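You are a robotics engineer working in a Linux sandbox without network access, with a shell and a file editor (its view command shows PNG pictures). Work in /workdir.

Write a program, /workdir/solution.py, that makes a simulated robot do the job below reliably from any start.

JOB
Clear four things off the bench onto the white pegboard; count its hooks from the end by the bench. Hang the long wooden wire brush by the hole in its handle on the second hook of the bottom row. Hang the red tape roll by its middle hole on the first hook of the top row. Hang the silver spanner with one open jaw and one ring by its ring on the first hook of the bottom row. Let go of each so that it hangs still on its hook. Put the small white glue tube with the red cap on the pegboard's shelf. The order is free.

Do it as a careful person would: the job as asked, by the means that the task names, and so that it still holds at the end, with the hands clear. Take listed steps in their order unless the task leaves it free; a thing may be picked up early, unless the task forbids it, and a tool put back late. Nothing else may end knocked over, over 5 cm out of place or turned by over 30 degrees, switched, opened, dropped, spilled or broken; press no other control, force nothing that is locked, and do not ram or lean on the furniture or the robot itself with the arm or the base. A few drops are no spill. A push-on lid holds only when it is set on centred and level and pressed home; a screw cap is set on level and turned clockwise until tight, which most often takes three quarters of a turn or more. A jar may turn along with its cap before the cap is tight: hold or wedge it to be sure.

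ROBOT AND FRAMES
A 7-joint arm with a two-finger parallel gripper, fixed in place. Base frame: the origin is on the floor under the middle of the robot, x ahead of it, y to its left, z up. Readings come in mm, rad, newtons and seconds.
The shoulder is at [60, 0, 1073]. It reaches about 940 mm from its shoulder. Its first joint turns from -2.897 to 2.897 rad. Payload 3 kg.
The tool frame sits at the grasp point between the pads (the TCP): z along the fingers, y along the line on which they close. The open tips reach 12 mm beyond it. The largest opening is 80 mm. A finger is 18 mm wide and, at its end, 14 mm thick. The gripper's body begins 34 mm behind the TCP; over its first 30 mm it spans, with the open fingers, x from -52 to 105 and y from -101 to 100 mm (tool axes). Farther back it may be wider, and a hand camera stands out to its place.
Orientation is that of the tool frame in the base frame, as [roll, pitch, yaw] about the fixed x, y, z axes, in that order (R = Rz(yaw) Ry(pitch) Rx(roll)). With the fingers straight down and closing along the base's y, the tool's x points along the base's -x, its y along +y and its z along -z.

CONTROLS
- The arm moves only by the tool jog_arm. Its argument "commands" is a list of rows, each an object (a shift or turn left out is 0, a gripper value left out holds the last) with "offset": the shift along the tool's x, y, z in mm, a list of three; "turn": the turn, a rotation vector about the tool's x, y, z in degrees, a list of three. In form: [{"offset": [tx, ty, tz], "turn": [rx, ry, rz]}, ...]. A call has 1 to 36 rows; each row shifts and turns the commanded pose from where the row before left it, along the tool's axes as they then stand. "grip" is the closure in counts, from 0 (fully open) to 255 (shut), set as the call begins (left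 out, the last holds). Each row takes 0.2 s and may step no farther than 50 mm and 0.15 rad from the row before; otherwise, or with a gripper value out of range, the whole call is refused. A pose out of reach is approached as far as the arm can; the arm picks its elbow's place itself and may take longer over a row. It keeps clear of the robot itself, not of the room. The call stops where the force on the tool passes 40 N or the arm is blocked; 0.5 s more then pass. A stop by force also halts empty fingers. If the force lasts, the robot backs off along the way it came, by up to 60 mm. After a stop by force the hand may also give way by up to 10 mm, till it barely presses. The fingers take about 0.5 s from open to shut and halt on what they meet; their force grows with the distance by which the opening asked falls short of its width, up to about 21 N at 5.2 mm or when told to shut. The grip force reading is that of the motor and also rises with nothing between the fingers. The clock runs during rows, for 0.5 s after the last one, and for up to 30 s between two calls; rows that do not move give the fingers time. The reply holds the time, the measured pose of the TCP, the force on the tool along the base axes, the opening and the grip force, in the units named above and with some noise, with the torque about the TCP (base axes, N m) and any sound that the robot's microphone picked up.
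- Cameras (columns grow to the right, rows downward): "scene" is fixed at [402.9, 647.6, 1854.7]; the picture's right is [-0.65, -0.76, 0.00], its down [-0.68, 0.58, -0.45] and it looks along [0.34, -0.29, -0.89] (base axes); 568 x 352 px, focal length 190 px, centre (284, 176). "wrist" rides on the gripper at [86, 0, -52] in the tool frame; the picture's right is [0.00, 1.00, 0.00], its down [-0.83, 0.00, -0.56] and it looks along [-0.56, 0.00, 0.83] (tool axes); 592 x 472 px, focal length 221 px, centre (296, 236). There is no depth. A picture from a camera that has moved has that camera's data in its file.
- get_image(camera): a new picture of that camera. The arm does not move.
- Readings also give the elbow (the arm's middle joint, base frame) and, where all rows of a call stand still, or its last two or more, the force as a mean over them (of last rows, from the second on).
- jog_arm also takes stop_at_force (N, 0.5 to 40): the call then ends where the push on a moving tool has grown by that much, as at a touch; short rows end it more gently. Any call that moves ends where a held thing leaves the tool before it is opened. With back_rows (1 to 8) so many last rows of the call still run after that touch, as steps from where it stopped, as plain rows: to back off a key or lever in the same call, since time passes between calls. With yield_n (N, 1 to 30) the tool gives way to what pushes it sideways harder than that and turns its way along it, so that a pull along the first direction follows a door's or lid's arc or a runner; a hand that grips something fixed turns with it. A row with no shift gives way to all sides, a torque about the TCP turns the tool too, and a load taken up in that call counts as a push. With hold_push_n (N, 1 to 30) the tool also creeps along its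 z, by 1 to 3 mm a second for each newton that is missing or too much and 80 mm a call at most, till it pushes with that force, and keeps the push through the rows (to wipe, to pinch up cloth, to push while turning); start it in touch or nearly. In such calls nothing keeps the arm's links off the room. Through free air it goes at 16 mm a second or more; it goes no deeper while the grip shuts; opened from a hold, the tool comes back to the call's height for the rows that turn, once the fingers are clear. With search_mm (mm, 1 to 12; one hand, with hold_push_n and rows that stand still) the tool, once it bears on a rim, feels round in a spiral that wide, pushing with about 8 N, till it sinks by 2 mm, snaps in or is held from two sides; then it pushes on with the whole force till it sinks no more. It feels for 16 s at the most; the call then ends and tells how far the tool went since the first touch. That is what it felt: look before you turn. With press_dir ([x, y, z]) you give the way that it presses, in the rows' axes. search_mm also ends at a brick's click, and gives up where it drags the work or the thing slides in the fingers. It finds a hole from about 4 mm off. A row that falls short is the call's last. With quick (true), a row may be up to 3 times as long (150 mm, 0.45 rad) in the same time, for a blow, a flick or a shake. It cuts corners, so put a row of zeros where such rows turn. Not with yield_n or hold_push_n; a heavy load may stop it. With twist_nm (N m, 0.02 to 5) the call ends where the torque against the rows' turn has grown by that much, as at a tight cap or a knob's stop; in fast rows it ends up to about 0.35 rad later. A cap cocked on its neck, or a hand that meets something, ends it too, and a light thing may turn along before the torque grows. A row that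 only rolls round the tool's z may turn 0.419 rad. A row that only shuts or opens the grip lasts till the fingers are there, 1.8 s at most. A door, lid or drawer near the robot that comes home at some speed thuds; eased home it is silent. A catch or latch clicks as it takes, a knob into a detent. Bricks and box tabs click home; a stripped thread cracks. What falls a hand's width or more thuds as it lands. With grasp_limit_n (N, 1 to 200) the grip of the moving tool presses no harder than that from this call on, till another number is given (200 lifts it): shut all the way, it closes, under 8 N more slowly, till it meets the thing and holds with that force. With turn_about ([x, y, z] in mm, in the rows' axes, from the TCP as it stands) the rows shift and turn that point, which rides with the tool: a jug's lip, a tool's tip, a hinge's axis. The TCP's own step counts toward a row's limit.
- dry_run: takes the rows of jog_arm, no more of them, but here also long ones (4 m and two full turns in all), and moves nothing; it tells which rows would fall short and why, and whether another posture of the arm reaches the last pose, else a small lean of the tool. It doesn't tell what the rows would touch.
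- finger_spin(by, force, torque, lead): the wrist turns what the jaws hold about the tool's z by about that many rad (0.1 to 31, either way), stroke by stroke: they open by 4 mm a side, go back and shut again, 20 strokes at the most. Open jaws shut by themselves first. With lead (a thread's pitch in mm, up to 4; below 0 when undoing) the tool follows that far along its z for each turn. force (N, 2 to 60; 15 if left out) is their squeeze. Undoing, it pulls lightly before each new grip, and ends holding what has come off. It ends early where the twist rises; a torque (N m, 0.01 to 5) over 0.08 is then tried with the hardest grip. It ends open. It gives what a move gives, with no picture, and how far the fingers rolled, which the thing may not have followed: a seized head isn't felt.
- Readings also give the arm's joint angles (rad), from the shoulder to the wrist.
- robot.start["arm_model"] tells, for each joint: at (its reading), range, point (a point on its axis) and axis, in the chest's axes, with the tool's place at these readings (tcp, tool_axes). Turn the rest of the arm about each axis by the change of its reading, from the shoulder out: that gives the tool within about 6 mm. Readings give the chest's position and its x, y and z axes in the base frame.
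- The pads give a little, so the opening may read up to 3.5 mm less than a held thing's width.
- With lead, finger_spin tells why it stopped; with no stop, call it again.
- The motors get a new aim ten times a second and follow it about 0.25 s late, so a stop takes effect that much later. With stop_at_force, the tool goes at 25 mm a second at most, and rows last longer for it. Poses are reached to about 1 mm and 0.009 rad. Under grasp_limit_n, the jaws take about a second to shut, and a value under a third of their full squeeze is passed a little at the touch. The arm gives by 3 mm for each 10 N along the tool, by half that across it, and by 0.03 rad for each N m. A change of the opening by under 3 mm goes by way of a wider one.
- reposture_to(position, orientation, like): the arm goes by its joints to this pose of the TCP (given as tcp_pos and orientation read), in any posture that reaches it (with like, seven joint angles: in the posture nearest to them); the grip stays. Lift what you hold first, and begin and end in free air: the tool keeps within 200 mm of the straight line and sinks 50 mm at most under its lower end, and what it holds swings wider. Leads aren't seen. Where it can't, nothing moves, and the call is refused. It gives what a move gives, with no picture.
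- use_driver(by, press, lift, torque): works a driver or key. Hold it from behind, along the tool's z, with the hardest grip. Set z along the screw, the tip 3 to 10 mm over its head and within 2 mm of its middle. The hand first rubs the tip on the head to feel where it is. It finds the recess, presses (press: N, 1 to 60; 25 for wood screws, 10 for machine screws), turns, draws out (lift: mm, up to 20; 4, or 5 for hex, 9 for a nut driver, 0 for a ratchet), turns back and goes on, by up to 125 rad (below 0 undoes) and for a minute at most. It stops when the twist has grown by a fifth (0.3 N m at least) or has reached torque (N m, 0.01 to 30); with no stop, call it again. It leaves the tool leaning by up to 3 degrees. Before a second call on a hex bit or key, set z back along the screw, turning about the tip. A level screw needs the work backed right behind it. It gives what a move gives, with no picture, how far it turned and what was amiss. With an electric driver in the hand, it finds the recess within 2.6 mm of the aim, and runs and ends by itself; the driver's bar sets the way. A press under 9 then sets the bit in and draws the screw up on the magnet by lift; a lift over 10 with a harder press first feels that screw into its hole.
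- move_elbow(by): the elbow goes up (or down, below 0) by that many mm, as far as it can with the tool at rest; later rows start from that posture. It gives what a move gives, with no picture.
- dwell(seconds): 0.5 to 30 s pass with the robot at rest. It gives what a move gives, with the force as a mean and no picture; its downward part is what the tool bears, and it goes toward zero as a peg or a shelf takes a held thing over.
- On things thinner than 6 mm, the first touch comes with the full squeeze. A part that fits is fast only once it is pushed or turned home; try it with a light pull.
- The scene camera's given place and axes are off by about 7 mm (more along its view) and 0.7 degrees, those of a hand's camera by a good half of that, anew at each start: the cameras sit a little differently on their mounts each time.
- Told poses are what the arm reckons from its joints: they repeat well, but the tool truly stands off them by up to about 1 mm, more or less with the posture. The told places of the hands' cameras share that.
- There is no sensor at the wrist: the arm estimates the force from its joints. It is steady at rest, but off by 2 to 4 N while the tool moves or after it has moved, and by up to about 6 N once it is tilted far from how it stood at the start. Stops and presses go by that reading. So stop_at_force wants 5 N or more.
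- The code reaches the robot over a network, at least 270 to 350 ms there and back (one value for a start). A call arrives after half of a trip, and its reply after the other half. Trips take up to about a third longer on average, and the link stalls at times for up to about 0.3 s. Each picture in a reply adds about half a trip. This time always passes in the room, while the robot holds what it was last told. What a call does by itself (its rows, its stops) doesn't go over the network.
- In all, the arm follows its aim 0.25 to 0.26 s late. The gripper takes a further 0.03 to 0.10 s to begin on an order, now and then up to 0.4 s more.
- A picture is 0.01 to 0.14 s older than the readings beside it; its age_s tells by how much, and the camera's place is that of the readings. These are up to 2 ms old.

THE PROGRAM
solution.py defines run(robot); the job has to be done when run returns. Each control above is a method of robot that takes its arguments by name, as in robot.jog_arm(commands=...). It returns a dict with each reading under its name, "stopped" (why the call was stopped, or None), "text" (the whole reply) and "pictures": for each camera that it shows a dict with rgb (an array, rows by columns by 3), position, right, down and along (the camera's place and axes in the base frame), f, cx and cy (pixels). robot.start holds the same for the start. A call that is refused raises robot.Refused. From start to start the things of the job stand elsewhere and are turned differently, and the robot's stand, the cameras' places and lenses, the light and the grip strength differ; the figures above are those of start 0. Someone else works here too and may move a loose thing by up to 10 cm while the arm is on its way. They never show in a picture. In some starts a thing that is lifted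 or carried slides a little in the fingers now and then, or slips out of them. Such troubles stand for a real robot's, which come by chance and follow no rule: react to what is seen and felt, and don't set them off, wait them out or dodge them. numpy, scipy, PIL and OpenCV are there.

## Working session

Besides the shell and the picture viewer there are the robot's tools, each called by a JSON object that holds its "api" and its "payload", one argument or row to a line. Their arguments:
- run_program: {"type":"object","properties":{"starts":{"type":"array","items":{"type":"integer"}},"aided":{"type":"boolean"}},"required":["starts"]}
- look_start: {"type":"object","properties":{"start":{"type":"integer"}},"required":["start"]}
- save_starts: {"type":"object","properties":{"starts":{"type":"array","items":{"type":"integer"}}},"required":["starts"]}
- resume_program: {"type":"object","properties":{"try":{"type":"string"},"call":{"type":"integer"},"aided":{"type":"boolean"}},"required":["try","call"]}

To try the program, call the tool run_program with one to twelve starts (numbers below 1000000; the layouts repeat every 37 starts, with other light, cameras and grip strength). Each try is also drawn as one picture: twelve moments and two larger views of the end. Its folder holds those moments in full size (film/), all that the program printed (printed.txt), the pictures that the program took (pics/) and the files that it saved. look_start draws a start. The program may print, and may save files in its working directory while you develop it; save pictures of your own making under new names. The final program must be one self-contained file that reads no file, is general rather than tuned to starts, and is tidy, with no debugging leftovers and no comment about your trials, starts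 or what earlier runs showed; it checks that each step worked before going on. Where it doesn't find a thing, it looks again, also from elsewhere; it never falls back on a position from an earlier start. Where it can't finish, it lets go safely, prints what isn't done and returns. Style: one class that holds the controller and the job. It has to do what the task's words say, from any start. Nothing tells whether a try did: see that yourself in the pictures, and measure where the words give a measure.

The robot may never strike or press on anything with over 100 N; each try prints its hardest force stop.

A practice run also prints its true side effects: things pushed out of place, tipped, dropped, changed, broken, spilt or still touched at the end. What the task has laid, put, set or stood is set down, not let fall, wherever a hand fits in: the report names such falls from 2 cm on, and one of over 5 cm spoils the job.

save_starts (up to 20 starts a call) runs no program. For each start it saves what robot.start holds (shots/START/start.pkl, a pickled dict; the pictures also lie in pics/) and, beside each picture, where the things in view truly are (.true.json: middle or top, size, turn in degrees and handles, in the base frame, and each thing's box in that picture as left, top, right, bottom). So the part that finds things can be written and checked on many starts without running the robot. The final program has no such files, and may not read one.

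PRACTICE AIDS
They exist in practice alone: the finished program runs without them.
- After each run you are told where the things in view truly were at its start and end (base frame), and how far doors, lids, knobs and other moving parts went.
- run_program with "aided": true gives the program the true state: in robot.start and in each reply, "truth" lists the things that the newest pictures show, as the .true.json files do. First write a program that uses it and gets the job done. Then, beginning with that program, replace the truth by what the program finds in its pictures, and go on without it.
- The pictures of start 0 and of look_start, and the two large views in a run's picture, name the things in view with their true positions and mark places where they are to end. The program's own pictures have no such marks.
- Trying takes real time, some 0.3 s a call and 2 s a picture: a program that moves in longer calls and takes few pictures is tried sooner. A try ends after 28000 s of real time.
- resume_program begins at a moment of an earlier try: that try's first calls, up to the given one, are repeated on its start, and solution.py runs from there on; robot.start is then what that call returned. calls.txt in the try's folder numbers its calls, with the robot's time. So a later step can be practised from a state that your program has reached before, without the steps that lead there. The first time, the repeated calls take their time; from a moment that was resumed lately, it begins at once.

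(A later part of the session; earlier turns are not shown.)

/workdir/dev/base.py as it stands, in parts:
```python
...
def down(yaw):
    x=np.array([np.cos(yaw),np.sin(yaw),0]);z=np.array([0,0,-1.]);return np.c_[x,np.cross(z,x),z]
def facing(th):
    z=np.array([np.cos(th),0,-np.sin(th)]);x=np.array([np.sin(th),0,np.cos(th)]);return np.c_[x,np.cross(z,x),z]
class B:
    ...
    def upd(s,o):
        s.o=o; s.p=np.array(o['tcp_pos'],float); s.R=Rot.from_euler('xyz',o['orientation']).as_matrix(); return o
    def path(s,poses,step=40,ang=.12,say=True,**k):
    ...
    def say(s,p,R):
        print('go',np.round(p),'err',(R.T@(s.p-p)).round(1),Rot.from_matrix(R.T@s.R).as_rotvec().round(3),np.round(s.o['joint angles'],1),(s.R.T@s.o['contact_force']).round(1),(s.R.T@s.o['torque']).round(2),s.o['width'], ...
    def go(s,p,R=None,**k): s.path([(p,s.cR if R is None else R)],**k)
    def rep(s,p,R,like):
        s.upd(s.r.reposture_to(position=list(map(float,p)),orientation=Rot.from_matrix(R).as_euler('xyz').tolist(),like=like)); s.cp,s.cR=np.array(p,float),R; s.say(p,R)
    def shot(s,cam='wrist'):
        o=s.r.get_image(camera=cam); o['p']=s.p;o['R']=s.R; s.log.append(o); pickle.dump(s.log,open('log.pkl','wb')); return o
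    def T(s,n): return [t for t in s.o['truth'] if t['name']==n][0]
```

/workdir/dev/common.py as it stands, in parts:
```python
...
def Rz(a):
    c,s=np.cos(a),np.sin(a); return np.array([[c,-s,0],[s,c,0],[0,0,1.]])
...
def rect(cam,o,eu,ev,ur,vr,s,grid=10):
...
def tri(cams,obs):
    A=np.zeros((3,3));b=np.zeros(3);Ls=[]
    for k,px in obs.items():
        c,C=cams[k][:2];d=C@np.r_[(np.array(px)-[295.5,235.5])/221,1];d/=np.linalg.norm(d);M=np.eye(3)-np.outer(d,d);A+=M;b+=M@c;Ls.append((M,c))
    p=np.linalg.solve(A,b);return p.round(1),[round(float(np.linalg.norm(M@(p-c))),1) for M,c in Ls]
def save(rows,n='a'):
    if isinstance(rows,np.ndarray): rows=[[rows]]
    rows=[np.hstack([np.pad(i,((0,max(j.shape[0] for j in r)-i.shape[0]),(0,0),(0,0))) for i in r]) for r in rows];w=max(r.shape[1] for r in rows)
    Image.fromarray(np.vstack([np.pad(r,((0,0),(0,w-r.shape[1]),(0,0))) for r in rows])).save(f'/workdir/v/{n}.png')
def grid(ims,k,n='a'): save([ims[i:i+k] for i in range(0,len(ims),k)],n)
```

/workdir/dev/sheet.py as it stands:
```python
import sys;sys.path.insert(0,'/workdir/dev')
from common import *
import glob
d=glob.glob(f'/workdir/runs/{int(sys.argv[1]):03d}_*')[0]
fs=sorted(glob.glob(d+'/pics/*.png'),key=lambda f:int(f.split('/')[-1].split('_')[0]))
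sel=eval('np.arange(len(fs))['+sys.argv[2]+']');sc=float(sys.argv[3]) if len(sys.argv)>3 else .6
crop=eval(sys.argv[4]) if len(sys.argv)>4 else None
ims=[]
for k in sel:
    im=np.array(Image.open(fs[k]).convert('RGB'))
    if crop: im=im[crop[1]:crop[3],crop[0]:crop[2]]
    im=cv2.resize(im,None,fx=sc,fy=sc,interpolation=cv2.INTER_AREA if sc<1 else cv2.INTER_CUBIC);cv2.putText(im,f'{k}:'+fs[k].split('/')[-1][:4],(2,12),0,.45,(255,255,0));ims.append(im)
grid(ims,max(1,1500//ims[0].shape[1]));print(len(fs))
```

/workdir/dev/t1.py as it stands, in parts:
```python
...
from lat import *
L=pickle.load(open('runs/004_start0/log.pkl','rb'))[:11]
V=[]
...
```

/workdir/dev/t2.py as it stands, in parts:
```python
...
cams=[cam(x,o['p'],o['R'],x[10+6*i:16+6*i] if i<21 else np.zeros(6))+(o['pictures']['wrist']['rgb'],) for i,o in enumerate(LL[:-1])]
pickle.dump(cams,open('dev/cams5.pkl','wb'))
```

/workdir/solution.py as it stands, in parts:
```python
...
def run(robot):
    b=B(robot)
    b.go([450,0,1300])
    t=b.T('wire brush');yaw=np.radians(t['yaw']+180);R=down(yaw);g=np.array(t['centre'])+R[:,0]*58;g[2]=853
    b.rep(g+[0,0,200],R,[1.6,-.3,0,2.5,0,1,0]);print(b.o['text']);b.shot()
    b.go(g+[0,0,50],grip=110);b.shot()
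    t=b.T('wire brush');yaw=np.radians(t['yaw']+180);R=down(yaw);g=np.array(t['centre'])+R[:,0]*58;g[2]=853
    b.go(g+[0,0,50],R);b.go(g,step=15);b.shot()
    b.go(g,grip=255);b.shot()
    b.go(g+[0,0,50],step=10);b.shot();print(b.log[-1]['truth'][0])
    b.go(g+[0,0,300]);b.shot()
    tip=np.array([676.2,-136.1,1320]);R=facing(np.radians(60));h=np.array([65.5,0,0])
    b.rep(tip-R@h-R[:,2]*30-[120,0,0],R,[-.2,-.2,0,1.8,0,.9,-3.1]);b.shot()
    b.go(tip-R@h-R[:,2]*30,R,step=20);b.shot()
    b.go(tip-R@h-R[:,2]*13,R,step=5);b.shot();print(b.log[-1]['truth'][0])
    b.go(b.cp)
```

View /workdir/v/a.png

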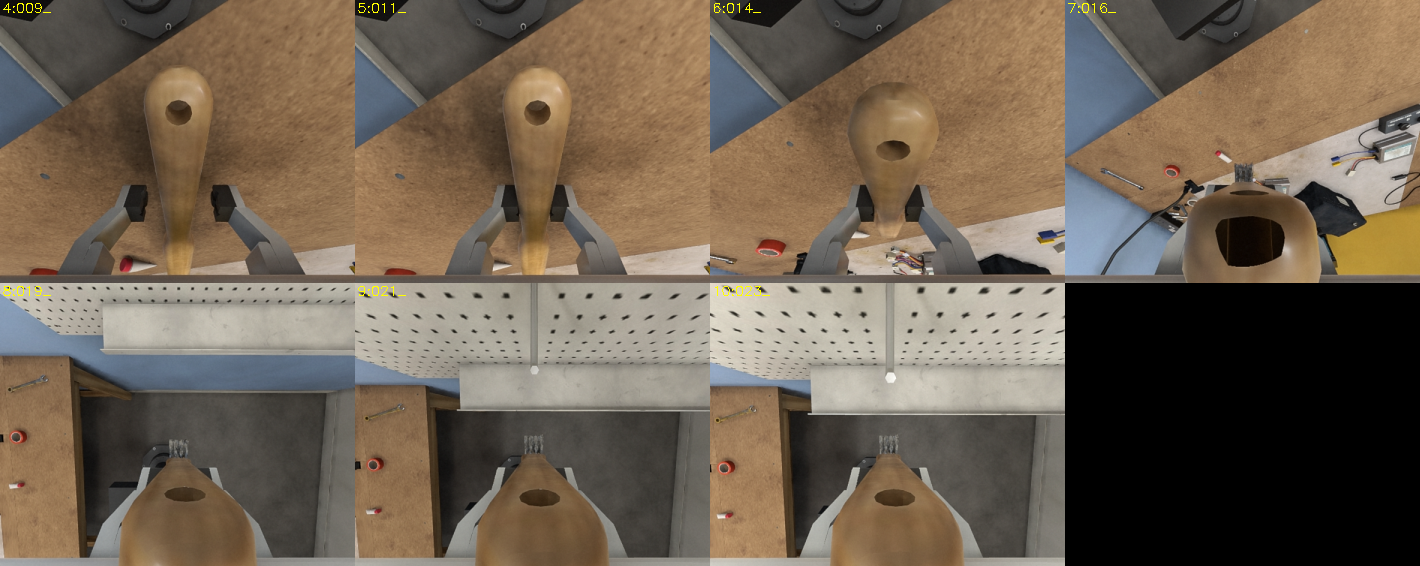

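```bash
cd /workdir; cat dev/base.py > solution.py; cat >> solution.py <<'E'
def run(robot):
    b=B(robot); b.say=lambda *a:None
    b.go([450,0,1300])
    def G(s,al=0,z=852):
        t=b.T('wire brush');yaw=np.radians(t['yaw']+180);R=down(yaw);g=np.array(t['centre'])-R[:,0]*s;g[2]=z
        return g,R@Rot.from_euler('y',al,degrees=True).as_matrix()
    g,R=G(0);b.rep(g+[0,0,200],R,[1.6,-.3,0,2.5,0,1,0]);b.go(g+[0,0,50],grip=90);b.upd({**b.o,**b.shot()})
    for s,al in ((30,0),(10,0),(-5,0),(-20,0),(-35,0),(50,0),(70,0),(90,0),(10,25),(10,35)):
        g,R=G(s,al)
        b.go(g+[0,0,40],R,grip=90);b.go(g,step=15,stop_at_force=8);b.go(g,grip=255);b.go(g);b.shot();w=b.o['width'];F=b.o['grasp_force']
        b.go(g+[0,0,50],step=10);t1=b.shot()['truth'][0]
        robot.dwell(seconds=15);t2=b.shot()['truth'][0]
        print(s,al,w,F,[(t['tilt'],t['handles'][0][2]-t['centre'][2]-13) for t in (t1,t2)])
        b.go(g,step=10);b.go(g,grip=90);b.go(g+[0,0,40]);b.upd({**b.o,**b.shot()})
E
```

```text
(no output)
```

{"api": "run_program", "payload": {
  "starts": [0],
  "aided": true
}}

```text
start 0: the program ran to its end; ended at 300 s after 134 calls; force stops 0; side effects: none; picture: runs/007_start0/film.png
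truly, at the start (base frame, mm): wire brush middle [77.0, 452.0, 840.0], turned 63.0 degrees; bottom second pegboard hook top [709.0, -136.0, 1303.0], turned -90.0 degrees; insulating tape roll middle [438.0, 548.0, 829.0], turned -101.0 degrees; top left pegboard hook top [703.0, 118.0, 1507.0], turned -90.0 degrees; spanner middle [662.0, 496.0, 824.0], turned -72.0 degrees; bottom left pegboard hook top [726.0, 118.0, 1302.0], turned -90.0 degrees; glue tube middle [220.0, 580.0, 826.0], turned -80.0 degrees; pegboard shelf top [710.0, -250.0, 1108.0], turned -90.0 degrees
truly, at the end (base frame, mm): wire brush middle [76.0, 452.0, 840.0], turned 63.0 degrees; bottom second pegboard hook top [709.0, -136.0, 1303.0], turned -90.0 degrees; insulating tape roll middle [438.0, 548.0, 829.0], turned -101.0 degrees; top left pegboard hook top [703.0, 118.0, 1507.0], turned -90.0 degrees; spanner middle [662.0, 496.0, 824.0], turned -72.0 degrees; bottom left pegboard hook top [726.0, 118.0, 1302.0], turned -90.0 degrees; glue tube middle [220.0, 580.0, 826.0], turned -80.0 degrees; pegboard shelf top [710.0, -250.0, 1108.0], turned -90.0 degrees; charge connector middle [213.0, 738.0, 826.0], turned 45.0 degrees; motor connector middle [240.0, 823.0, 827.0], turned 161.0 degrees
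30 0 29.7 21.4 [(0, 0.0), (0, 0.0)]
10 0 29.7 21.6 [(0, 0.0), (0, 0.0)]
-5 0 27.2 20.7 [(0, 0.0), (0, 0.0)]
-20 0 20.4 20.4 [(0, 1.0), (0, 1.0)]
-35 0 19.3 21.1 [(1, 2.0), (2, 2.0)]
50 0 29.7 21.6 [(0, 0.0), (0, 0.0)]
70 0 29.7 21.1 [(0, 0.0), (0, 1.0)]
90 0 29.8 21.3 [(0, -1.0), (0, -1.0)]
10 25 29.7 20.7 [(0, 0.0), (0, 0.0)]
10 35 29.8 21.5 [(0, 0.0), (0, 0.0)]
```

```bash
cd /workdir; python3 dev/sheet.py 7 '[4,12,16,20,36,40]' .8
```

```text
43
```

View /workdir/v/a.png

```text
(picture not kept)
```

```bash
cd /workdir; cat > dev/t3.py <<'E'
import sys;sys.path.insert(0,'/workdir/dev')
from common import *
from base import CAMR,Rot
cams=pickle.load(open('dev/cams5.pkl','rb'))
L=pickle.load(open('runs/004_start0/log.pkl','rb'))[:18]
c4=[]
for o in L:
    p=o['pictures']['wrist'];C=Rot.from_matrix(np.c_[p['right'],p['down'],p['along']]).as_matrix();R=C@CAMR.T
    c4.append((p['position']+R@(np.array([81.83,-1.59,-47.26])-[86.5,1.3,-52.4]),C@Rot.from_rotvec([.0044,.0021,-.0009]).as_matrix(),p['rgb']))
pickle.dump(c4,open('dev/cams4.pkl','wb'))
r1=[rect(c4[3],[0,16,0],[1,0,0],[0,0,1],(640,780),(1070,1140),5),rect(cams[22],[0,0,820],[1,0,0],[0,1,0],(100,850),(250,850),.7,100)]
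ims=[]
for c in (cams[21],cams[22],cams[23],c4[4],c4[11],cams[24]):
    im=c[2].copy()
    for x in range(0,592,50): cv2.putText(im,'|%d'%x,(x,470),0,.3,(255,255,0))
    ims.append(im)
save([r1,ims[:3],ims[3:]])
E
python3 dev/t3.py
```

```text
(no output)
```

View /workdir/v/a.png

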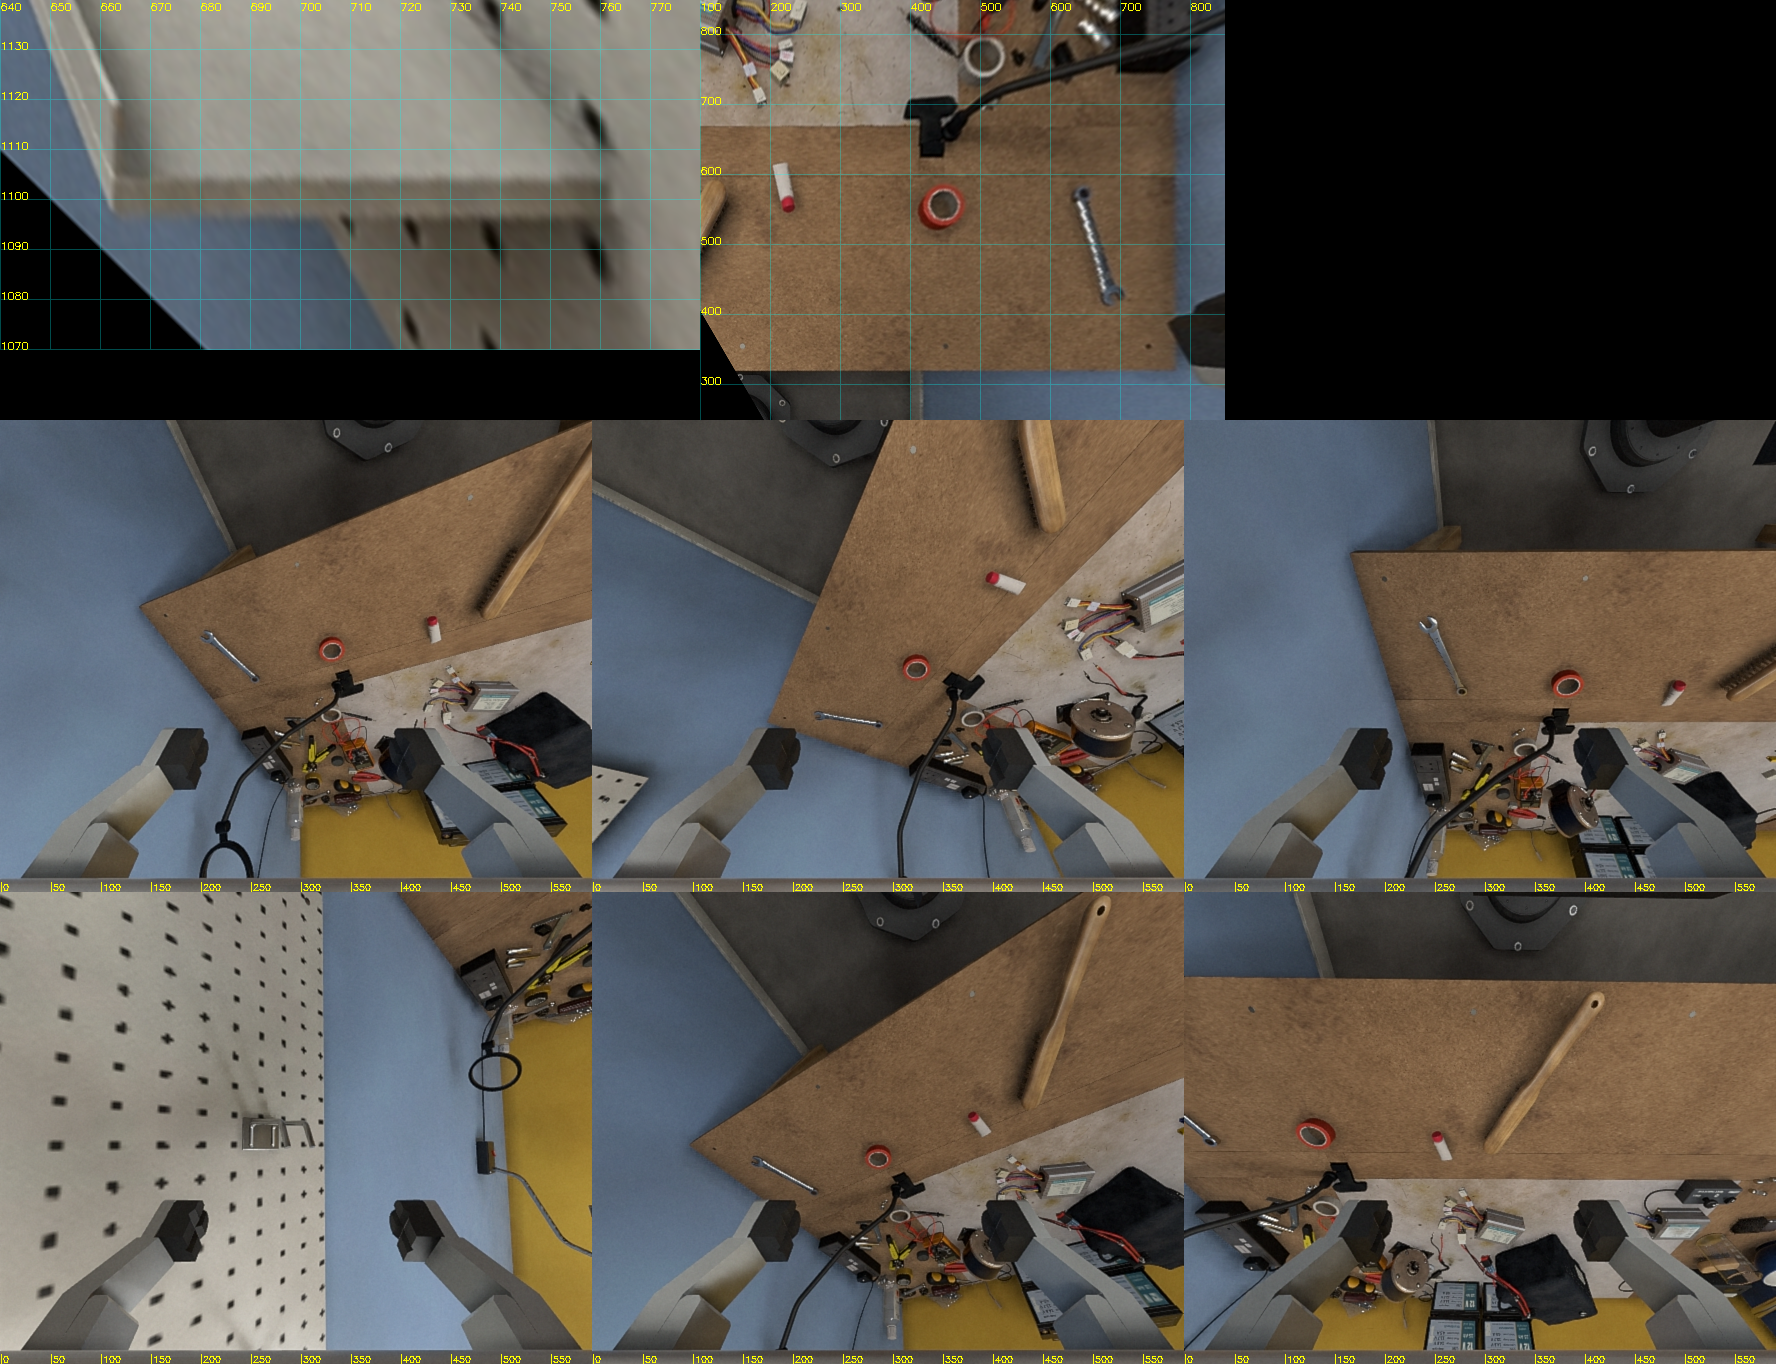

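```bash
cd /workdir; python3 -c "
import sys;sys.path.insert(0,'dev')
from common import *
cams=pickle.load(open('dev/cams5.pkl','rb'))
print(tri(cams,{21:(340,686-420),22:(953-592,687-420),23:(1554-1184,724-420),24:(1338-1184,1180-892)}))
print(tri(cams,{21:(335,703-420),22:(948-592,706-420),23:(1549-1184,741-420)}))
print(tri(cams,{21:(243,777-420),22:(902-592,830-420),23:(1428-1184,836-420)}))
c4=pickle.load(open('dev/cams4.pkl','rb'))
print('lamp plate',tri([c4[4],c4[10]],{0:(485,1157-892),1:(1651-1184,1145-944)}))
"
cat dev/base.py > solution.py; cat >> solution.py <<'E'
TIP=np.array([676.2,-136.1,1320]);D1=np.array([np.cos(1.157),0,-np.sin(1.157)]);D2=np.array([np.cos(.07),0,-np.sin(.07)])
def P(s): return TIP+D1*min(s,19.3)+D2*max(s-19.3,0)
def hole(s,h=7.):
    d=P(s+h)-P(s-h);return (P(s-h)+2*P(s)+P(s+h))/4,np.clip(np.arctan2(-d[2],d[0]),np.radians(19),np.radians(62))
def run(robot):
    b=B(robot);S=30;AL=15
    b.go([450,0,1300],say=False)
    A=Rot.from_euler('y',AL,degrees=True).as_matrix()
    def G():
        t=b.T('wire brush');R=down(np.radians(63.3+180));H=np.array(t['centre'])+[21.6-77,341.4-452,13]
        return H-R[:,0]*(123.5+S)-[0,0,1.5],R@A,H
    g,R,H=G();b.rep(g+[0,0,200],R,[1.6,-.3,0,2.5,0,1,0]);b.go(g+[0,0,50],grip=90,say=False);b.upd({**b.o,**b.shot()})
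    g,R,H=G();b.go(g+[0,0,50],R,say=False);b.go(g,step=15,say=False)
    b.go(g,grip=255);b.shot();h=b.R.T@(H-b.p);print(h);h[1]=0
    b.go(g+[0,0,50],step=10,say=False)
    b.go(g+[0,0,300],say=False);b.shot()
    def pose(s):
        c,th=hole(s);R=facing(th)@A;return c-R@h,R
    p,R=pose(-30)
    b.rep(p-[100,0,0],R,[-.2,-.2,0,1.8,0,.9,-3.1])
    b.go(p,R,step=20);b.shot()
    for s in (-12,-6,0,6,12,14,16,18,20,22,24,26,29,32,35):
        b.go(*pose(s),step=2,ang=.04);t=b.shot()['truth'][0];print(s,'tilt',t['tilt'],round(90-np.degrees(hole(s)[1]),1))
    b.shot('scene')
    b.go(b.cp,grip=130);b.shot();b.go(b.cp,grip=0);b.go(b.cp-b.cR[:,2]*100+[0,0,80],step=15);b.shot();print(b.log[-1]['truth'][0])
    b.go([600,-70,1300],Rot.from_euler('z',-.9).as_matrix()@facing(.3));b.shot()
E
```

```text
(array([442.3, 660.1, 830.1]), [3.6, 8.9, 3.1, 6.1])
(array([465.5, 648.9, 880.6]), [9.6, 12.1, 2.9])
(array([ 671.8,  648.3, 1027.3]), [5.4, 1.5, 6.9])
lamp plate (array([ 767.1,  908.1, 1359.7]), [1.8, 1.8])
```

{"api": "run_program", "payload": {
  "starts": [0],
  "aided": true
}}

```text
start 0: the program ran to its end; ended at 72 s after 52 calls; force stops 0; side effects: wire brush on the floor; picture: runs/008_start0/film.png
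truly, at the start (base frame, mm): wire brush middle [77.0, 452.0, 840.0], turned 63.0 degrees; bottom second pegboard hook top [709.0, -136.0, 1303.0], turned -90.0 degrees; insulating tape roll middle [438.0, 548.0, 829.0], turned -101.0 degrees; top left pegboard hook top [703.0, 118.0, 1507.0], turned -90.0 degrees; spanner middle [662.0, 496.0, 824.0], turned -72.0 degrees; bottom left pegboard hook top [726.0, 118.0, 1302.0], turned -90.0 degrees; glue tube middle [220.0, 580.0, 826.0], turned -80.0 degrees; pegboard shelf top [710.0, -250.0, 1108.0], turned -90.0 degrees
truly, at the end (base frame, mm): wire brush middle [384.0, -127.0, 132.0], turned 179.0 degrees; bottom second pegboard hook top [709.0, -136.0, 1303.0], turned -90.0 degrees; insulating tape roll middle [438.0, 548.0, 829.0], turned -101.0 degrees; top left pegboard hook top [703.0, 118.0, 1507.0], turned -90.0 degrees; spanner middle [662.0, 496.0, 824.0], turned -72.0 degrees; bottom left pegboard hook top [726.0, 118.0, 1302.0], turned -90.0 degrees; glue tube middle [220.0, 580.0, 826.0], turned -80.0 degrees; pegboard shelf top [710.0, -250.0, 1108.0], turned -90.0 degrees
4 -0.4] [ 0.003 -0.005 -0.001] [ 0.3 -0.6 -0.6  2.5 -0.2  0.4 -3.3] [-2.   0.7 -1.7] [-0.04  0.17 -0.09] 29.3 21.2 36.4
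14 tilt 42 30.3
go [ 565. -136. 1209.] err [-0.6 -0.1  0.1] [0.002 0.002 0.002] [ 0.4 -0.6 -0.6  2.6 -0.2  0.1 -3.3] [-0.4  1.1 -1.1] [0.06 0.   0.12] 29.3 20.7 40.3
16 tilt 52 39.0
go [ 583. -136. 1189.] err [-0.1 -0.3 -0.5] [-0.001 -0.002 -0.001] [ 0.5 -0.5 -0.8  2.6 -0.2 -0.2 -3.3] [-0.5  0.6 -1.9] [-0.16 -0.01  0.16] 29.3 20.4 44.3
18 tilt 61 48.4
go [ 606. -136. 1173.] err [ 0.3  0.5 -0.7] [-0.002 -0.001 -0.   ] [ 0.8 -0.3 -1.2  2.6 -0.4 -0.5 -3.2] [-1.7 -0.4 -1.8] [-0.1  -0.03  0.12] 29.3 20.7 48.5
20 tilt 71 58.3
go [ 631. -136. 1161.] err [  7.9   2.3 -15.4] [ 0.019 -0.12  -0.001] [ 1.1 -0.5 -1.3  2.6 -0.1 -0.6 -3.6] [ 0.7  0.8 -1.8] [-0.14 -0.17  0.28] 29.3 20.8 52.7
22 tilt 74 68.0
go [ 640. -136. 1157.] err [ 12.    3.5 -20.3] [ 0.026 -0.166  0.005] [ 1.2 -0.6 -1.4  2.6 -0.1 -0.6 -3.6] [-0.5  0.7 -3.3] [-0.14 -0.07  0.41] 29.3 21.1 55.0
24 tilt 75 71.0
go [ 642. -136. 1157.] err [ 12.4   4.  -20.3] [ 0.026 -0.164  0.007] [ 1.2 -0.6 -1.4  2.6 -0.1 -0.6 -3.6] [-1.4  1.4 -3.2] [-0.06  0.01  0.38] 29.3 21.4 56.4
26 tilt 76 71.0
go [ 645. -136. 1157.] err [ 12.4   4.  -20.8] [ 0.027 -0.162  0.008] [ 1.2 -0.6 -1.4  2.6 -0.1 -0.6 -3.6] [-1.   1.7 -3. ] [-0.06 -0.11  0.39] 29.3 20.6 58.0
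29 tilt 77 71.0
go [ 648. -136. 1156.] err [ 11.5   4.1 -21. ] [ 0.026 -0.164  0.007] [ 1.2 -0.6 -1.4  2.5 -0.1 -0.6 -3.6] [-0.7  0.7 -2.5] [-0.27 -0.14  0.37] 29.3 21.1 59.7
32 tilt 78 71.0
go [ 651. -136. 1156.] err [ 11.3   4.3 -23.6] [ 0.025 -0.166  0.009] [ 1.2 -0.6 -1.4  2.5 -0.1 -0.6 -3.6] [  0.    2.1 -12.1] [-0.17 -0.28  0.33] 29.3 20.9 61.3
35 tilt 77 71.0
go [ 651. -136. 1156.] err [ 11.2   4.2 -23.6] [ 0.028 -0.166  0.005] [ 1.2 -0.6 -1.4  2.5 -0.1 -0.6 -3.6] [ 0.6  1.1 -3.1] [-0.22 -0.15  0.28] 39.2 0.1 64.0
go [ 651. -136. 1156.] err [ 11.2   4.2 -23.7] [ 0.027 -0.166  0.006] [ 1.2 -0.6 -1.4  2.5 -0.1 -0.6 -3.6] [ 0.8  1.  -3.2] [-0.24 -0.18  0.32] 79.8 0.1 65.6
go [ 551. -136. 1243.] err [27.1  6.8 -5.3] [ 0.027 -0.166  0.006] [ 0.5 -0.7 -0.8  2.6 -0.4 -0.3 -3.3] [-0.4  1.1 -2.2] [-0.1  -0.16  0.15] 79.8 0.0 68.2
{'name': 'wire brush', 'centre': [384.0, -127.0, 132.0], 'size': [266.0, 30.0, 40.0], 'yaw': 179.0, 'tilt': 87, 'foot_top_z': [-1.0, 266.0], 'handles': [[375.0, -127.0, 209.0]]}
go [ 600  -70 1300] err [19.8  0.9 -0.2] [-0.013 -0.106 -0.129] [-1.3 -0.9  1.   2.2  0.1  0.5 -2.5] [-0.2  0.5 -0.3] [-0.05 -0.17  0.26] 79.8 0.0 71.2
```

```bash
cd /workdir; head -16 runs/008_start0/printed.txt|cut -c1-150; python3 dev/sheet.py 8 '[3,5,6,7,8,9,10,14]' .6
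```

```text
go [  91.  479. 1052.] err [-0.4  0.2  0.4] [0.002 0.005 0.   ] [ 1.4 -0.   0.1  2.1  0.1  1.3  0.3] [-0.3  0.2 -0.4] [-0.02  0.   -0.01] 79.9 0.0 4.9
go [ 32. 526. 852.] err [ 0.3  0.1 -0. ] [-0.001  0.003  0.002] [1.5 0.4 0.1 2.1 0.1 0.9 0.4] [ 0.9  2.4 -0.2] [ 0.21 -0.02  0.04] 29.7 20.7 10.9
[148.19   -0.497  38.765]
go [ 429. -136. 1275.] err [ 0.4 -0.4  0.2] [-0.006 -0.003  0.003] [ 0.1 -1.  -0.4  2.6 -0.3  0.8 -3.2] [-0.4  0.6 -0.3] [-0.03 -0.2   0.09] 29.3 20.9
go [ 529. -136. 1275.] err [ 0.3  0.  -0.8] [-0.002 -0.001 -0.002] [ 0.3 -0.7 -0.5  2.4 -0.2  0.6 -3.3] [-1.6 -0.4 -0.1] [-0.18 -0.12  0.23] 29.3 20.9
go [ 537. -136. 1258.] err [-0.3  0.4 -0.5] [-0.     0.004 -0.004] [ 0.3 -0.7 -0.5  2.4 -0.2  0.6 -3.3] [-1.2  1.  -3.1] [-0.02  0.39  0.01] 29.3 21.2
-12 tilt 30 28.0
go [ 539. -136. 1253.] err [-0.3 -0.2 -0.1] [-0.002  0.002 -0.002] [ 0.3 -0.6 -0.5  2.4 -0.2  0.6 -3.3] [-0.1  1.3 -2.8] [-0.07  0.17  0.14] 29.3 21.0
-6 tilt 33 28.0
go [ 541. -136. 1247.] err [-0.6 -0.1 -0.4] [-0.     0.001 -0.004] [ 0.3 -0.6 -0.5  2.4 -0.2  0.5 -3.3] [-1.1  0.7 -3.2] [0.02 0.34 0.12] 29.3 21.1 30
0 tilt 35 28.0
go [ 544. -136. 1242.] err [-0.4 -0.1 -0.4] [-0.     0.001 -0.004] [ 0.3 -0.6 -0.5  2.4 -0.2  0.5 -3.3] [-1.1  1.5 -1.7] [0.09 0.21 0.03] 29.3 21.4 32
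6 tilt 37 28.0
go [ 546. -136. 1236.] err [-0.6 -0.5 -0.3] [-0.     0.001 -0.004] [ 0.3 -0.6 -0.5  2.4 -0.2  0.5 -3.3] [-1.4 -0.2 -0.9] [-0.1   0.13  0.1 ] 29.3 21.1
12 tilt 40 28.0
go [ 550. -136. 1230.] err [-0.4 -0.4 -0.4] [ 0.003 -0.005 -0.001] [ 0.3 -0.6 -0.6  2.5 -0.2  0.4 -3.3] [-2.   0.7 -1.7] [-0.04  0.17 -0.09] 29.3 21.2
25
```

View /workdir/v/a.png

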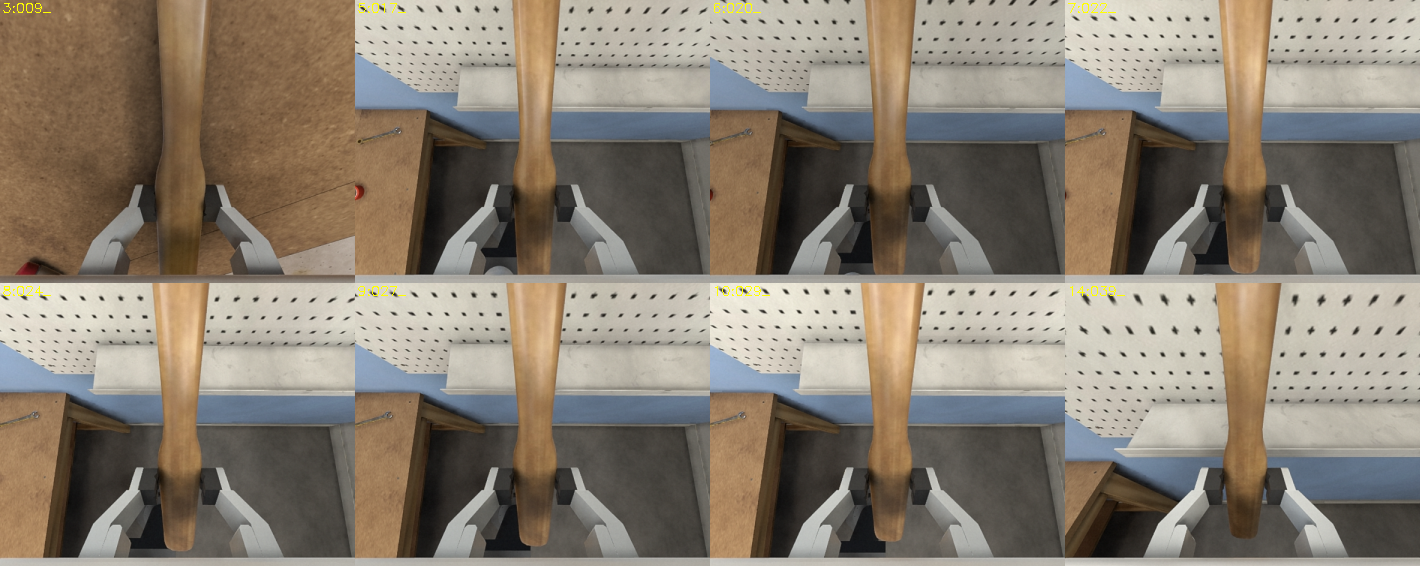

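```bash
cd /workdir; python3 -c "
import sys;sys.path.insert(0,'dev')
from common import *
np.set_printoptions(suppress=True,precision=1,linewidth=170)
L=pickle.load(open('runs/008_start0/log.pkl','rb'))
for o in L[:19]:
    t=o['truth'][0];c=np.array(t['centre']);a=np.radians(t['tilt']);H=np.array(t['handles'][0])
    d=-Rz(np.radians(t['yaw']))[:,0];ax=d*np.cos(a)+[0,0,np.sin(a)]
    print(t['centre'],t['yaw'],t['tilt'],t['handles'],'hole',H+47.5*ax,'tool',o['R'].T@(H+47.5*ax-o['p']))
"
```

```text
[18.0, 499.0, 840.0] 60.0 0 [[-20.0, 434.0, 853.0]] hole [-43.8 392.9 853. ] tool [119.6  81.6  83. ]
[18.0, 499.0, 840.0] 63.0 0 [[-17.0, 432.0, 853.0]] hole [-38.6 389.7 853. ] tool [147.6   1.1  38.6]
[18.0, 500.0, 1140.0] 63.0 0 [[-17.0, 432.0, 1153.0]] hole [ -38.6  389.7 1153. ] tool [148.3   1.3  38.8]
[562.0, -136.0, 1266.0] -180.0 27 [[624.0, -136.0, 1312.0]] hole [ 666.3 -136.  1333.6] tool [140.1   0.1  51. ]
[569.0, -136.0, 1251.0] -180.0 30 [[628.0, -136.0, 1300.0]] hole [ 669.1 -136.  1323.8] tool [141.7   0.   43.6]
[572.0, -136.0, 1246.0] -180.0 33 [[629.0, -135.0, 1298.0]] hole [ 668.8 -135.  1323.9] tool [143.7  -0.6  36.8]
[574.0, -136.0, 1242.0] -179.0 35 [[629.0, -135.0, 1296.0]] hole [ 667.9 -134.3 1323.2] tool [144.9  -1.2  31.2]
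[576.0, -137.0, 1237.0] -180.0 37 [[629.0, -135.0, 1293.0]] hole [ 666.9 -135.  1321.6] tool [144.9  -0.5  26.1]
[578.0, -137.0, 1233.0] -180.0 40 [[629.0, -135.0, 1291.0]] hole [ 665.4 -135.  1321.5] tool [145.9  -0.1  19.3]
[582.0, -136.0, 1228.0] 180.0 42 [[630.0, -136.0, 1288.0]] hole [ 665.3 -136.  1319.8] tool [145.5   0.6  17.9]
[597.0, -137.0, 1212.0] 180.0 52 [[634.0, -136.0, 1280.0]] hole [ 663.2 -136.  1317.4] tool [146.1  -0.3  16.2]
[614.0, -137.0, 1198.0] 180.0 61 [[640.0, -136.0, 1271.0]] hole [ 663.  -136.  1312.5] tool [145.8   0.4  16.4]
[635.0, -138.0, 1187.0] 180.0 71 [[648.0, -137.0, 1263.0]] hole [ 663.5 -137.  1307.9] tool [145.7   0.4  16.8]
[645.0, -139.0, 1186.0] -180.0 74 [[654.0, -138.0, 1262.0]] hole [ 667.1 -138.  1307.7] tool [145.4   0.3  16.2]
[649.0, -140.0, 1187.0] 179.0 75 [[656.0, -139.0, 1264.0]] hole [ 668.3 -139.2 1309.9] tool [146.5  -0.5  13.9]
[650.0, -140.0, 1187.0] 179.0 76 [[656.0, -140.0, 1264.0]] hole [ 667.5 -140.2 1310.1] tool [146.2  -0.3  11.7]
[652.0, -141.0, 1187.0] 178.0 77 [[657.0, -140.0, 1264.0]] hole [ 667.7 -140.4 1310.3] tool [146.1  -0.3   9.7]
[655.0, -140.0, 1186.0] 178.0 78 [[658.0, -140.0, 1263.0]] hole [ 667.9 -140.3 1309.5] tool [145.7  -0.4   6.8]
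[655.0, -141.0, 1186.0] 177.0 77 [[659.0, -141.0, 1263.0]] hole [ 669.7 -141.6 1309.3] tool [146.2   0.3   7.9]
```

```bash
cd /workdir; cat > dev/fitbrush.py <<'E'
import sys;sys.path.insert(0,'/workdir/dev')
from common import *
from base import CAMR,Rot
from scipy.optimize import least_squares
from scipy.interpolate import PchipInterpolator as PI
np.set_printoptions(suppress=True,precision=2,linewidth=170)
cams=pickle.load(open('dev/cams5.pkl','rb'));L5=pickle.load(open('runs/005_start0/log.pkl','rb'))
CT=np.array([81.83,-1.59,-47.26]);CR=CAMR@Rot.from_rotvec([.0044,.0021,-.0009]).as_matrix()
V=[]
def add(o,w,grp,sd):
    t=o['truth'][0];R=Rz(np.radians(t['yaw']))@Rot.from_euler('y',t['tilt'],degrees=True).as_matrix()
    V.append(dict(c=o['p']+o['R']@CT,C=o['R']@CR,im=o['pictures']['wrist']['rgb'],p=o['p'],R=o['R'],w=w,bp=np.array(t['centre'])+R@[0,0,13],bR=R,g=grp,sd=sd))
for k in (24,25,26,27,28,29,30): add(L5[k],80,0,.4)
L7=pickle.load(open('runs/007_start0/log.pkl','rb'));L8=pickle.load(open('runs/008_start0/log.pkl','rb'))
g=1
for k,w in((2,30),(18,20),(22,30),(30,30),(34,30),(38,30)): add(L7[k],w,g,.4);g+=1
for k in (2,3,4,7,11,15): add(L8[k],30,g,.4);g+=1
KS=np.array([-122,-100,-70,-40,-22,-14,-6,2,12,60,115.])
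a0=np.array([10.6,10.5,10.3,9.7,9.6,10.3,12.2,14,15,15,15])
def mesh(x):
    a=x[:11];b0,b1,b2,n,e0,e1,r0,r1,m,zc0,zc1=x[11:22]
    t=np.linspace(.02,np.pi/2,7)
    s=np.r_[e0+r0*(1-np.cos(t)),np.arange(-116,30,2.),np.arange(30,116,6.),(e1-r1*(1-np.cos(t)))[::-1]]
    k=np.ones(len(s));k[:7]=(1-np.cos(t)**m)**(1/m);k[-7:]=k[:7][::-1]
    A=PI(KS,a)(np.clip(s,KS[0],KS[-1]))*k;Bh=np.interp(s,[-122,-20,10],[b0,b1,b2])*k;Z=np.interp(s,[-20,10],[zc0,zc1])
    th=np.linspace(0,2*np.pi,49)+.01;r=(abs(np.cos(th))**n+abs(np.sin(th))**n)**(-1/n)
    P=np.stack([s[:,None]+0*th,A[:,None]*r*np.cos(th),Z[:,None]+Bh[:,None]*r*np.sin(th)],-1)
    N=np.cross(np.gradient(P,axis=1),np.gradient(P,axis=0));N/=np.linalg.norm(N,axis=-1,keepdims=True)
    return P,N
def proj(v,P): q=(P-v['c'])@v['C'];return q[...,:2]/np.maximum(q[...,2:],1)*221+[295.5,235.5]
def mask(v):
    m=np.zeros((472,592),'u1');h=v['w']/2
    for sg in(1,-1):
        P=np.array([(x*sx,sg*(h+y),z) for sx in(1,-1) for x,y,z in((11,-2,14),(11,17,14),(13,-2,-40),(13,30,-40),(13,30,-22))])
        cv2.fillConvexPoly(m,cv2.convexHull(proj(v,P@v['R'].T+v['p']).astype('i4')),1)
    m[450:]=1;m[:4]=1;m[:,:4]=1;m[:,-4:]=1;return m
def pose(v,x):
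    e=x[22+6*v['g']:28+6*v['g']];return v['bp']+v['bR']@e[:3],v['bR']@Rot.from_rotvec(e[3:]/100).as_matrix()
x0=np.r_[a0,7,7,8,3,-133,133,11,13,2,0,-1,np.zeros(6*g)];x=x0.copy()
sd=np.r_[np.ones(11)*2,2,2,2,1,.5,.5,3,3,1,1,1,np.tile([.4,.4,.3,.5,.4,.5],g)]
for it,sig in enumerate((5,3,2,1.5,1.5)):
    P,N=mesh(x);obs=[];ims=[]
    for v in V:
        p,R=pose(v,x);W=(P@R.T+p);F=((v['c']-W)*(N@R.T)).sum(-1);I=np.arange(F.size).reshape(F.shape);F=F.ravel()
        i=np.r_[I[:,:-1].ravel(),I[:7].ravel(),I[-8:-1].ravel()];j=np.r_[I[:,1:].ravel(),I[1:8].ravel(),I[-7:].ravel()];k=F[i]*F[j]<0;i,j=i[k],j[k];t=(F[i]/(F[i]-F[j]))[:,None]
        W=W.reshape(-1,3);Nn=(N@R.T).reshape(-1,3);Q=W[i]*(1-t)+W[j]*t;n=Nn[i]*(1-t)+Nn[j]*t
        u=proj(v,Q);d=proj(v,Q+.1*n)-u;d/=np.linalg.norm(d,axis=1,keepdims=True)
        ui=u.round().astype(int);ok=(ui>=0).all(1)&(ui<[592,472]).all(1);ok[ok]=mask(v)[ui[ok,1],ui[ok,0]]==0
        i,j,t,u,d=i[ok],j[ok],t[ok],u[ok],d[ok]
        o=np.arange(-12,12.01,.125);m=(u[:,None]+d[:,None]*o[:,None]).astype('f4')
        im=cv2.GaussianBlur(v['im'].astype('f4'),(0,0),.7);tg=d[:,None,::-1]*[1,-1]
        pr=sum(cv2.remap(im,*np.moveaxis((m+k*tg).astype('f4'),-1,0),cv2.INTER_CUBIC) for k in(-1.5,0,1.5))/3
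        G=np.linalg.norm(pr[:,8:]-pr[:,:-8],axis=-1);o=o[4:-4]
        pk=np.zeros_like(G);pk[:,1:-1]=(G[:,1:-1]>G[:,2:])&(G[:,1:-1]>=G[:,:-2])
        k=(G*pk*np.exp(-o**2/2/sig**2)).argmax(1);w=np.minimum(G[np.arange(len(k)),k]/15,1)
        obs.append((i,j,t,u+d*o[k][:,None],d,w))
        im=v['im'].copy();im[mask(v)>0]//=2
        for q in u.round().astype(int): im[q[1],q[0]]=(0,255,0)
        ims.append(im)
    def res(x,full=0):
        P=mesh(x)[0].reshape(-1,3);out=[]
        for v,(i,j,t,u,d,w) in zip(V,obs):
            p,R=pose(v,x);out.append(((proj(v,(P[i]*(1-t)+P[j]*t)@R.T+p)-u)*d).sum(1)*w)
        return out if full else np.concatenate(out+[(x-x0)/sd*.8])
    x=least_squares(res,x,loss='soft_l1',f_scale=.5,max_nfev=8).x
    print(x[:22])
print(np.array([np.median(abs(r)) for r in res(x,1)]));print(x[22:].reshape(-1,6));p,R=pose(V[0],x);print('hole',R.T@([21.6,341.4,860.3]-p))
grid([ims[k][:,60:532] for k in (4,5,6,9,14,17)],3)
E
time python3 dev/fitbrush.py
```

```text
[  12.32   11.7    10.58    9.58    9.21    9.67   11.06   13.5    14.85   15.34   15.08    6.88    7.88    8.21    3.15 -133.98  133.53   11.59   13.5     1.63   -1.11
   -3.02]
[  12.35   11.71   10.59    9.6     9.21    9.7    10.98   13.35   14.98   15.24   15.02    6.86    7.99    8.41    3.19 -134.7   134.06   12.03   13.83    1.58   -1.45
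   -3.64]
[  12.42   11.73   10.65    9.64    9.24    9.7    10.98   13.33   15.     15.18   15.07    6.36    8.15    8.55    3.18 -134.93  134.28   12.39   14.95    1.65   -1.87
   -3.94]
[  12.41   11.75   10.68    9.67    9.27    9.72   10.98   13.32   14.99   15.18   15.04    6.22    8.13    8.48    3.19 -134.93  134.32   12.43   15.6     1.7    -2.01
   -3.94]
[  12.37   11.75   10.68    9.67    9.28    9.72   10.97   13.32   14.99   15.16   15.01    6.2     8.05    8.33    3.26 -134.83  134.39   12.3    16.12    1.75   -2.08
   -3.91]
[0.26 0.26 0.24 0.23 0.37 0.4  0.34 0.25 0.21 0.33 0.31 0.17 0.42 0.22 0.12 0.13 0.15 0.14 0.13]
[[ 0.15 -0.06  0.25 -0.19  0.05  0.77]
 [ 0.52  0.15 -0.41  0.36  0.18  0.18]
 [-0.74 -0.15 -0.22 -0.03  0.82 -0.09]
 [ 0.25 -0.69  0.1  -0.12 -0.05 -0.3 ]
 [ 0.27 -0.08 -0.14 -0.    0.06  0.2 ]
 [ 0.12 -0.35 -0.16 -0.    0.5   0.3 ]
 [-0.09 -0.18 -1.06  0.06  0.06 -0.02]
 [ 0.24 -0.12  0.22 -0.    0.7  -0.65]
 [-0.77  0.07  0.66 -0.02  0.28 -0.06]
 [-0.49  0.34  0.3  -0.03  0.44  0.51]
 [-0.87 -1.04  0.57  1.94  0.39  0.61]
 [-0.3  -0.92 -0.14  0.51  0.39  0.2 ]
 [ 0.12  0.3  -0.32  0.11  0.28 -0.  ]]
hole [-123.85    0.15    6.99]
real	0m8.006s
user	0m10.371s
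sys	0m0.472s
```

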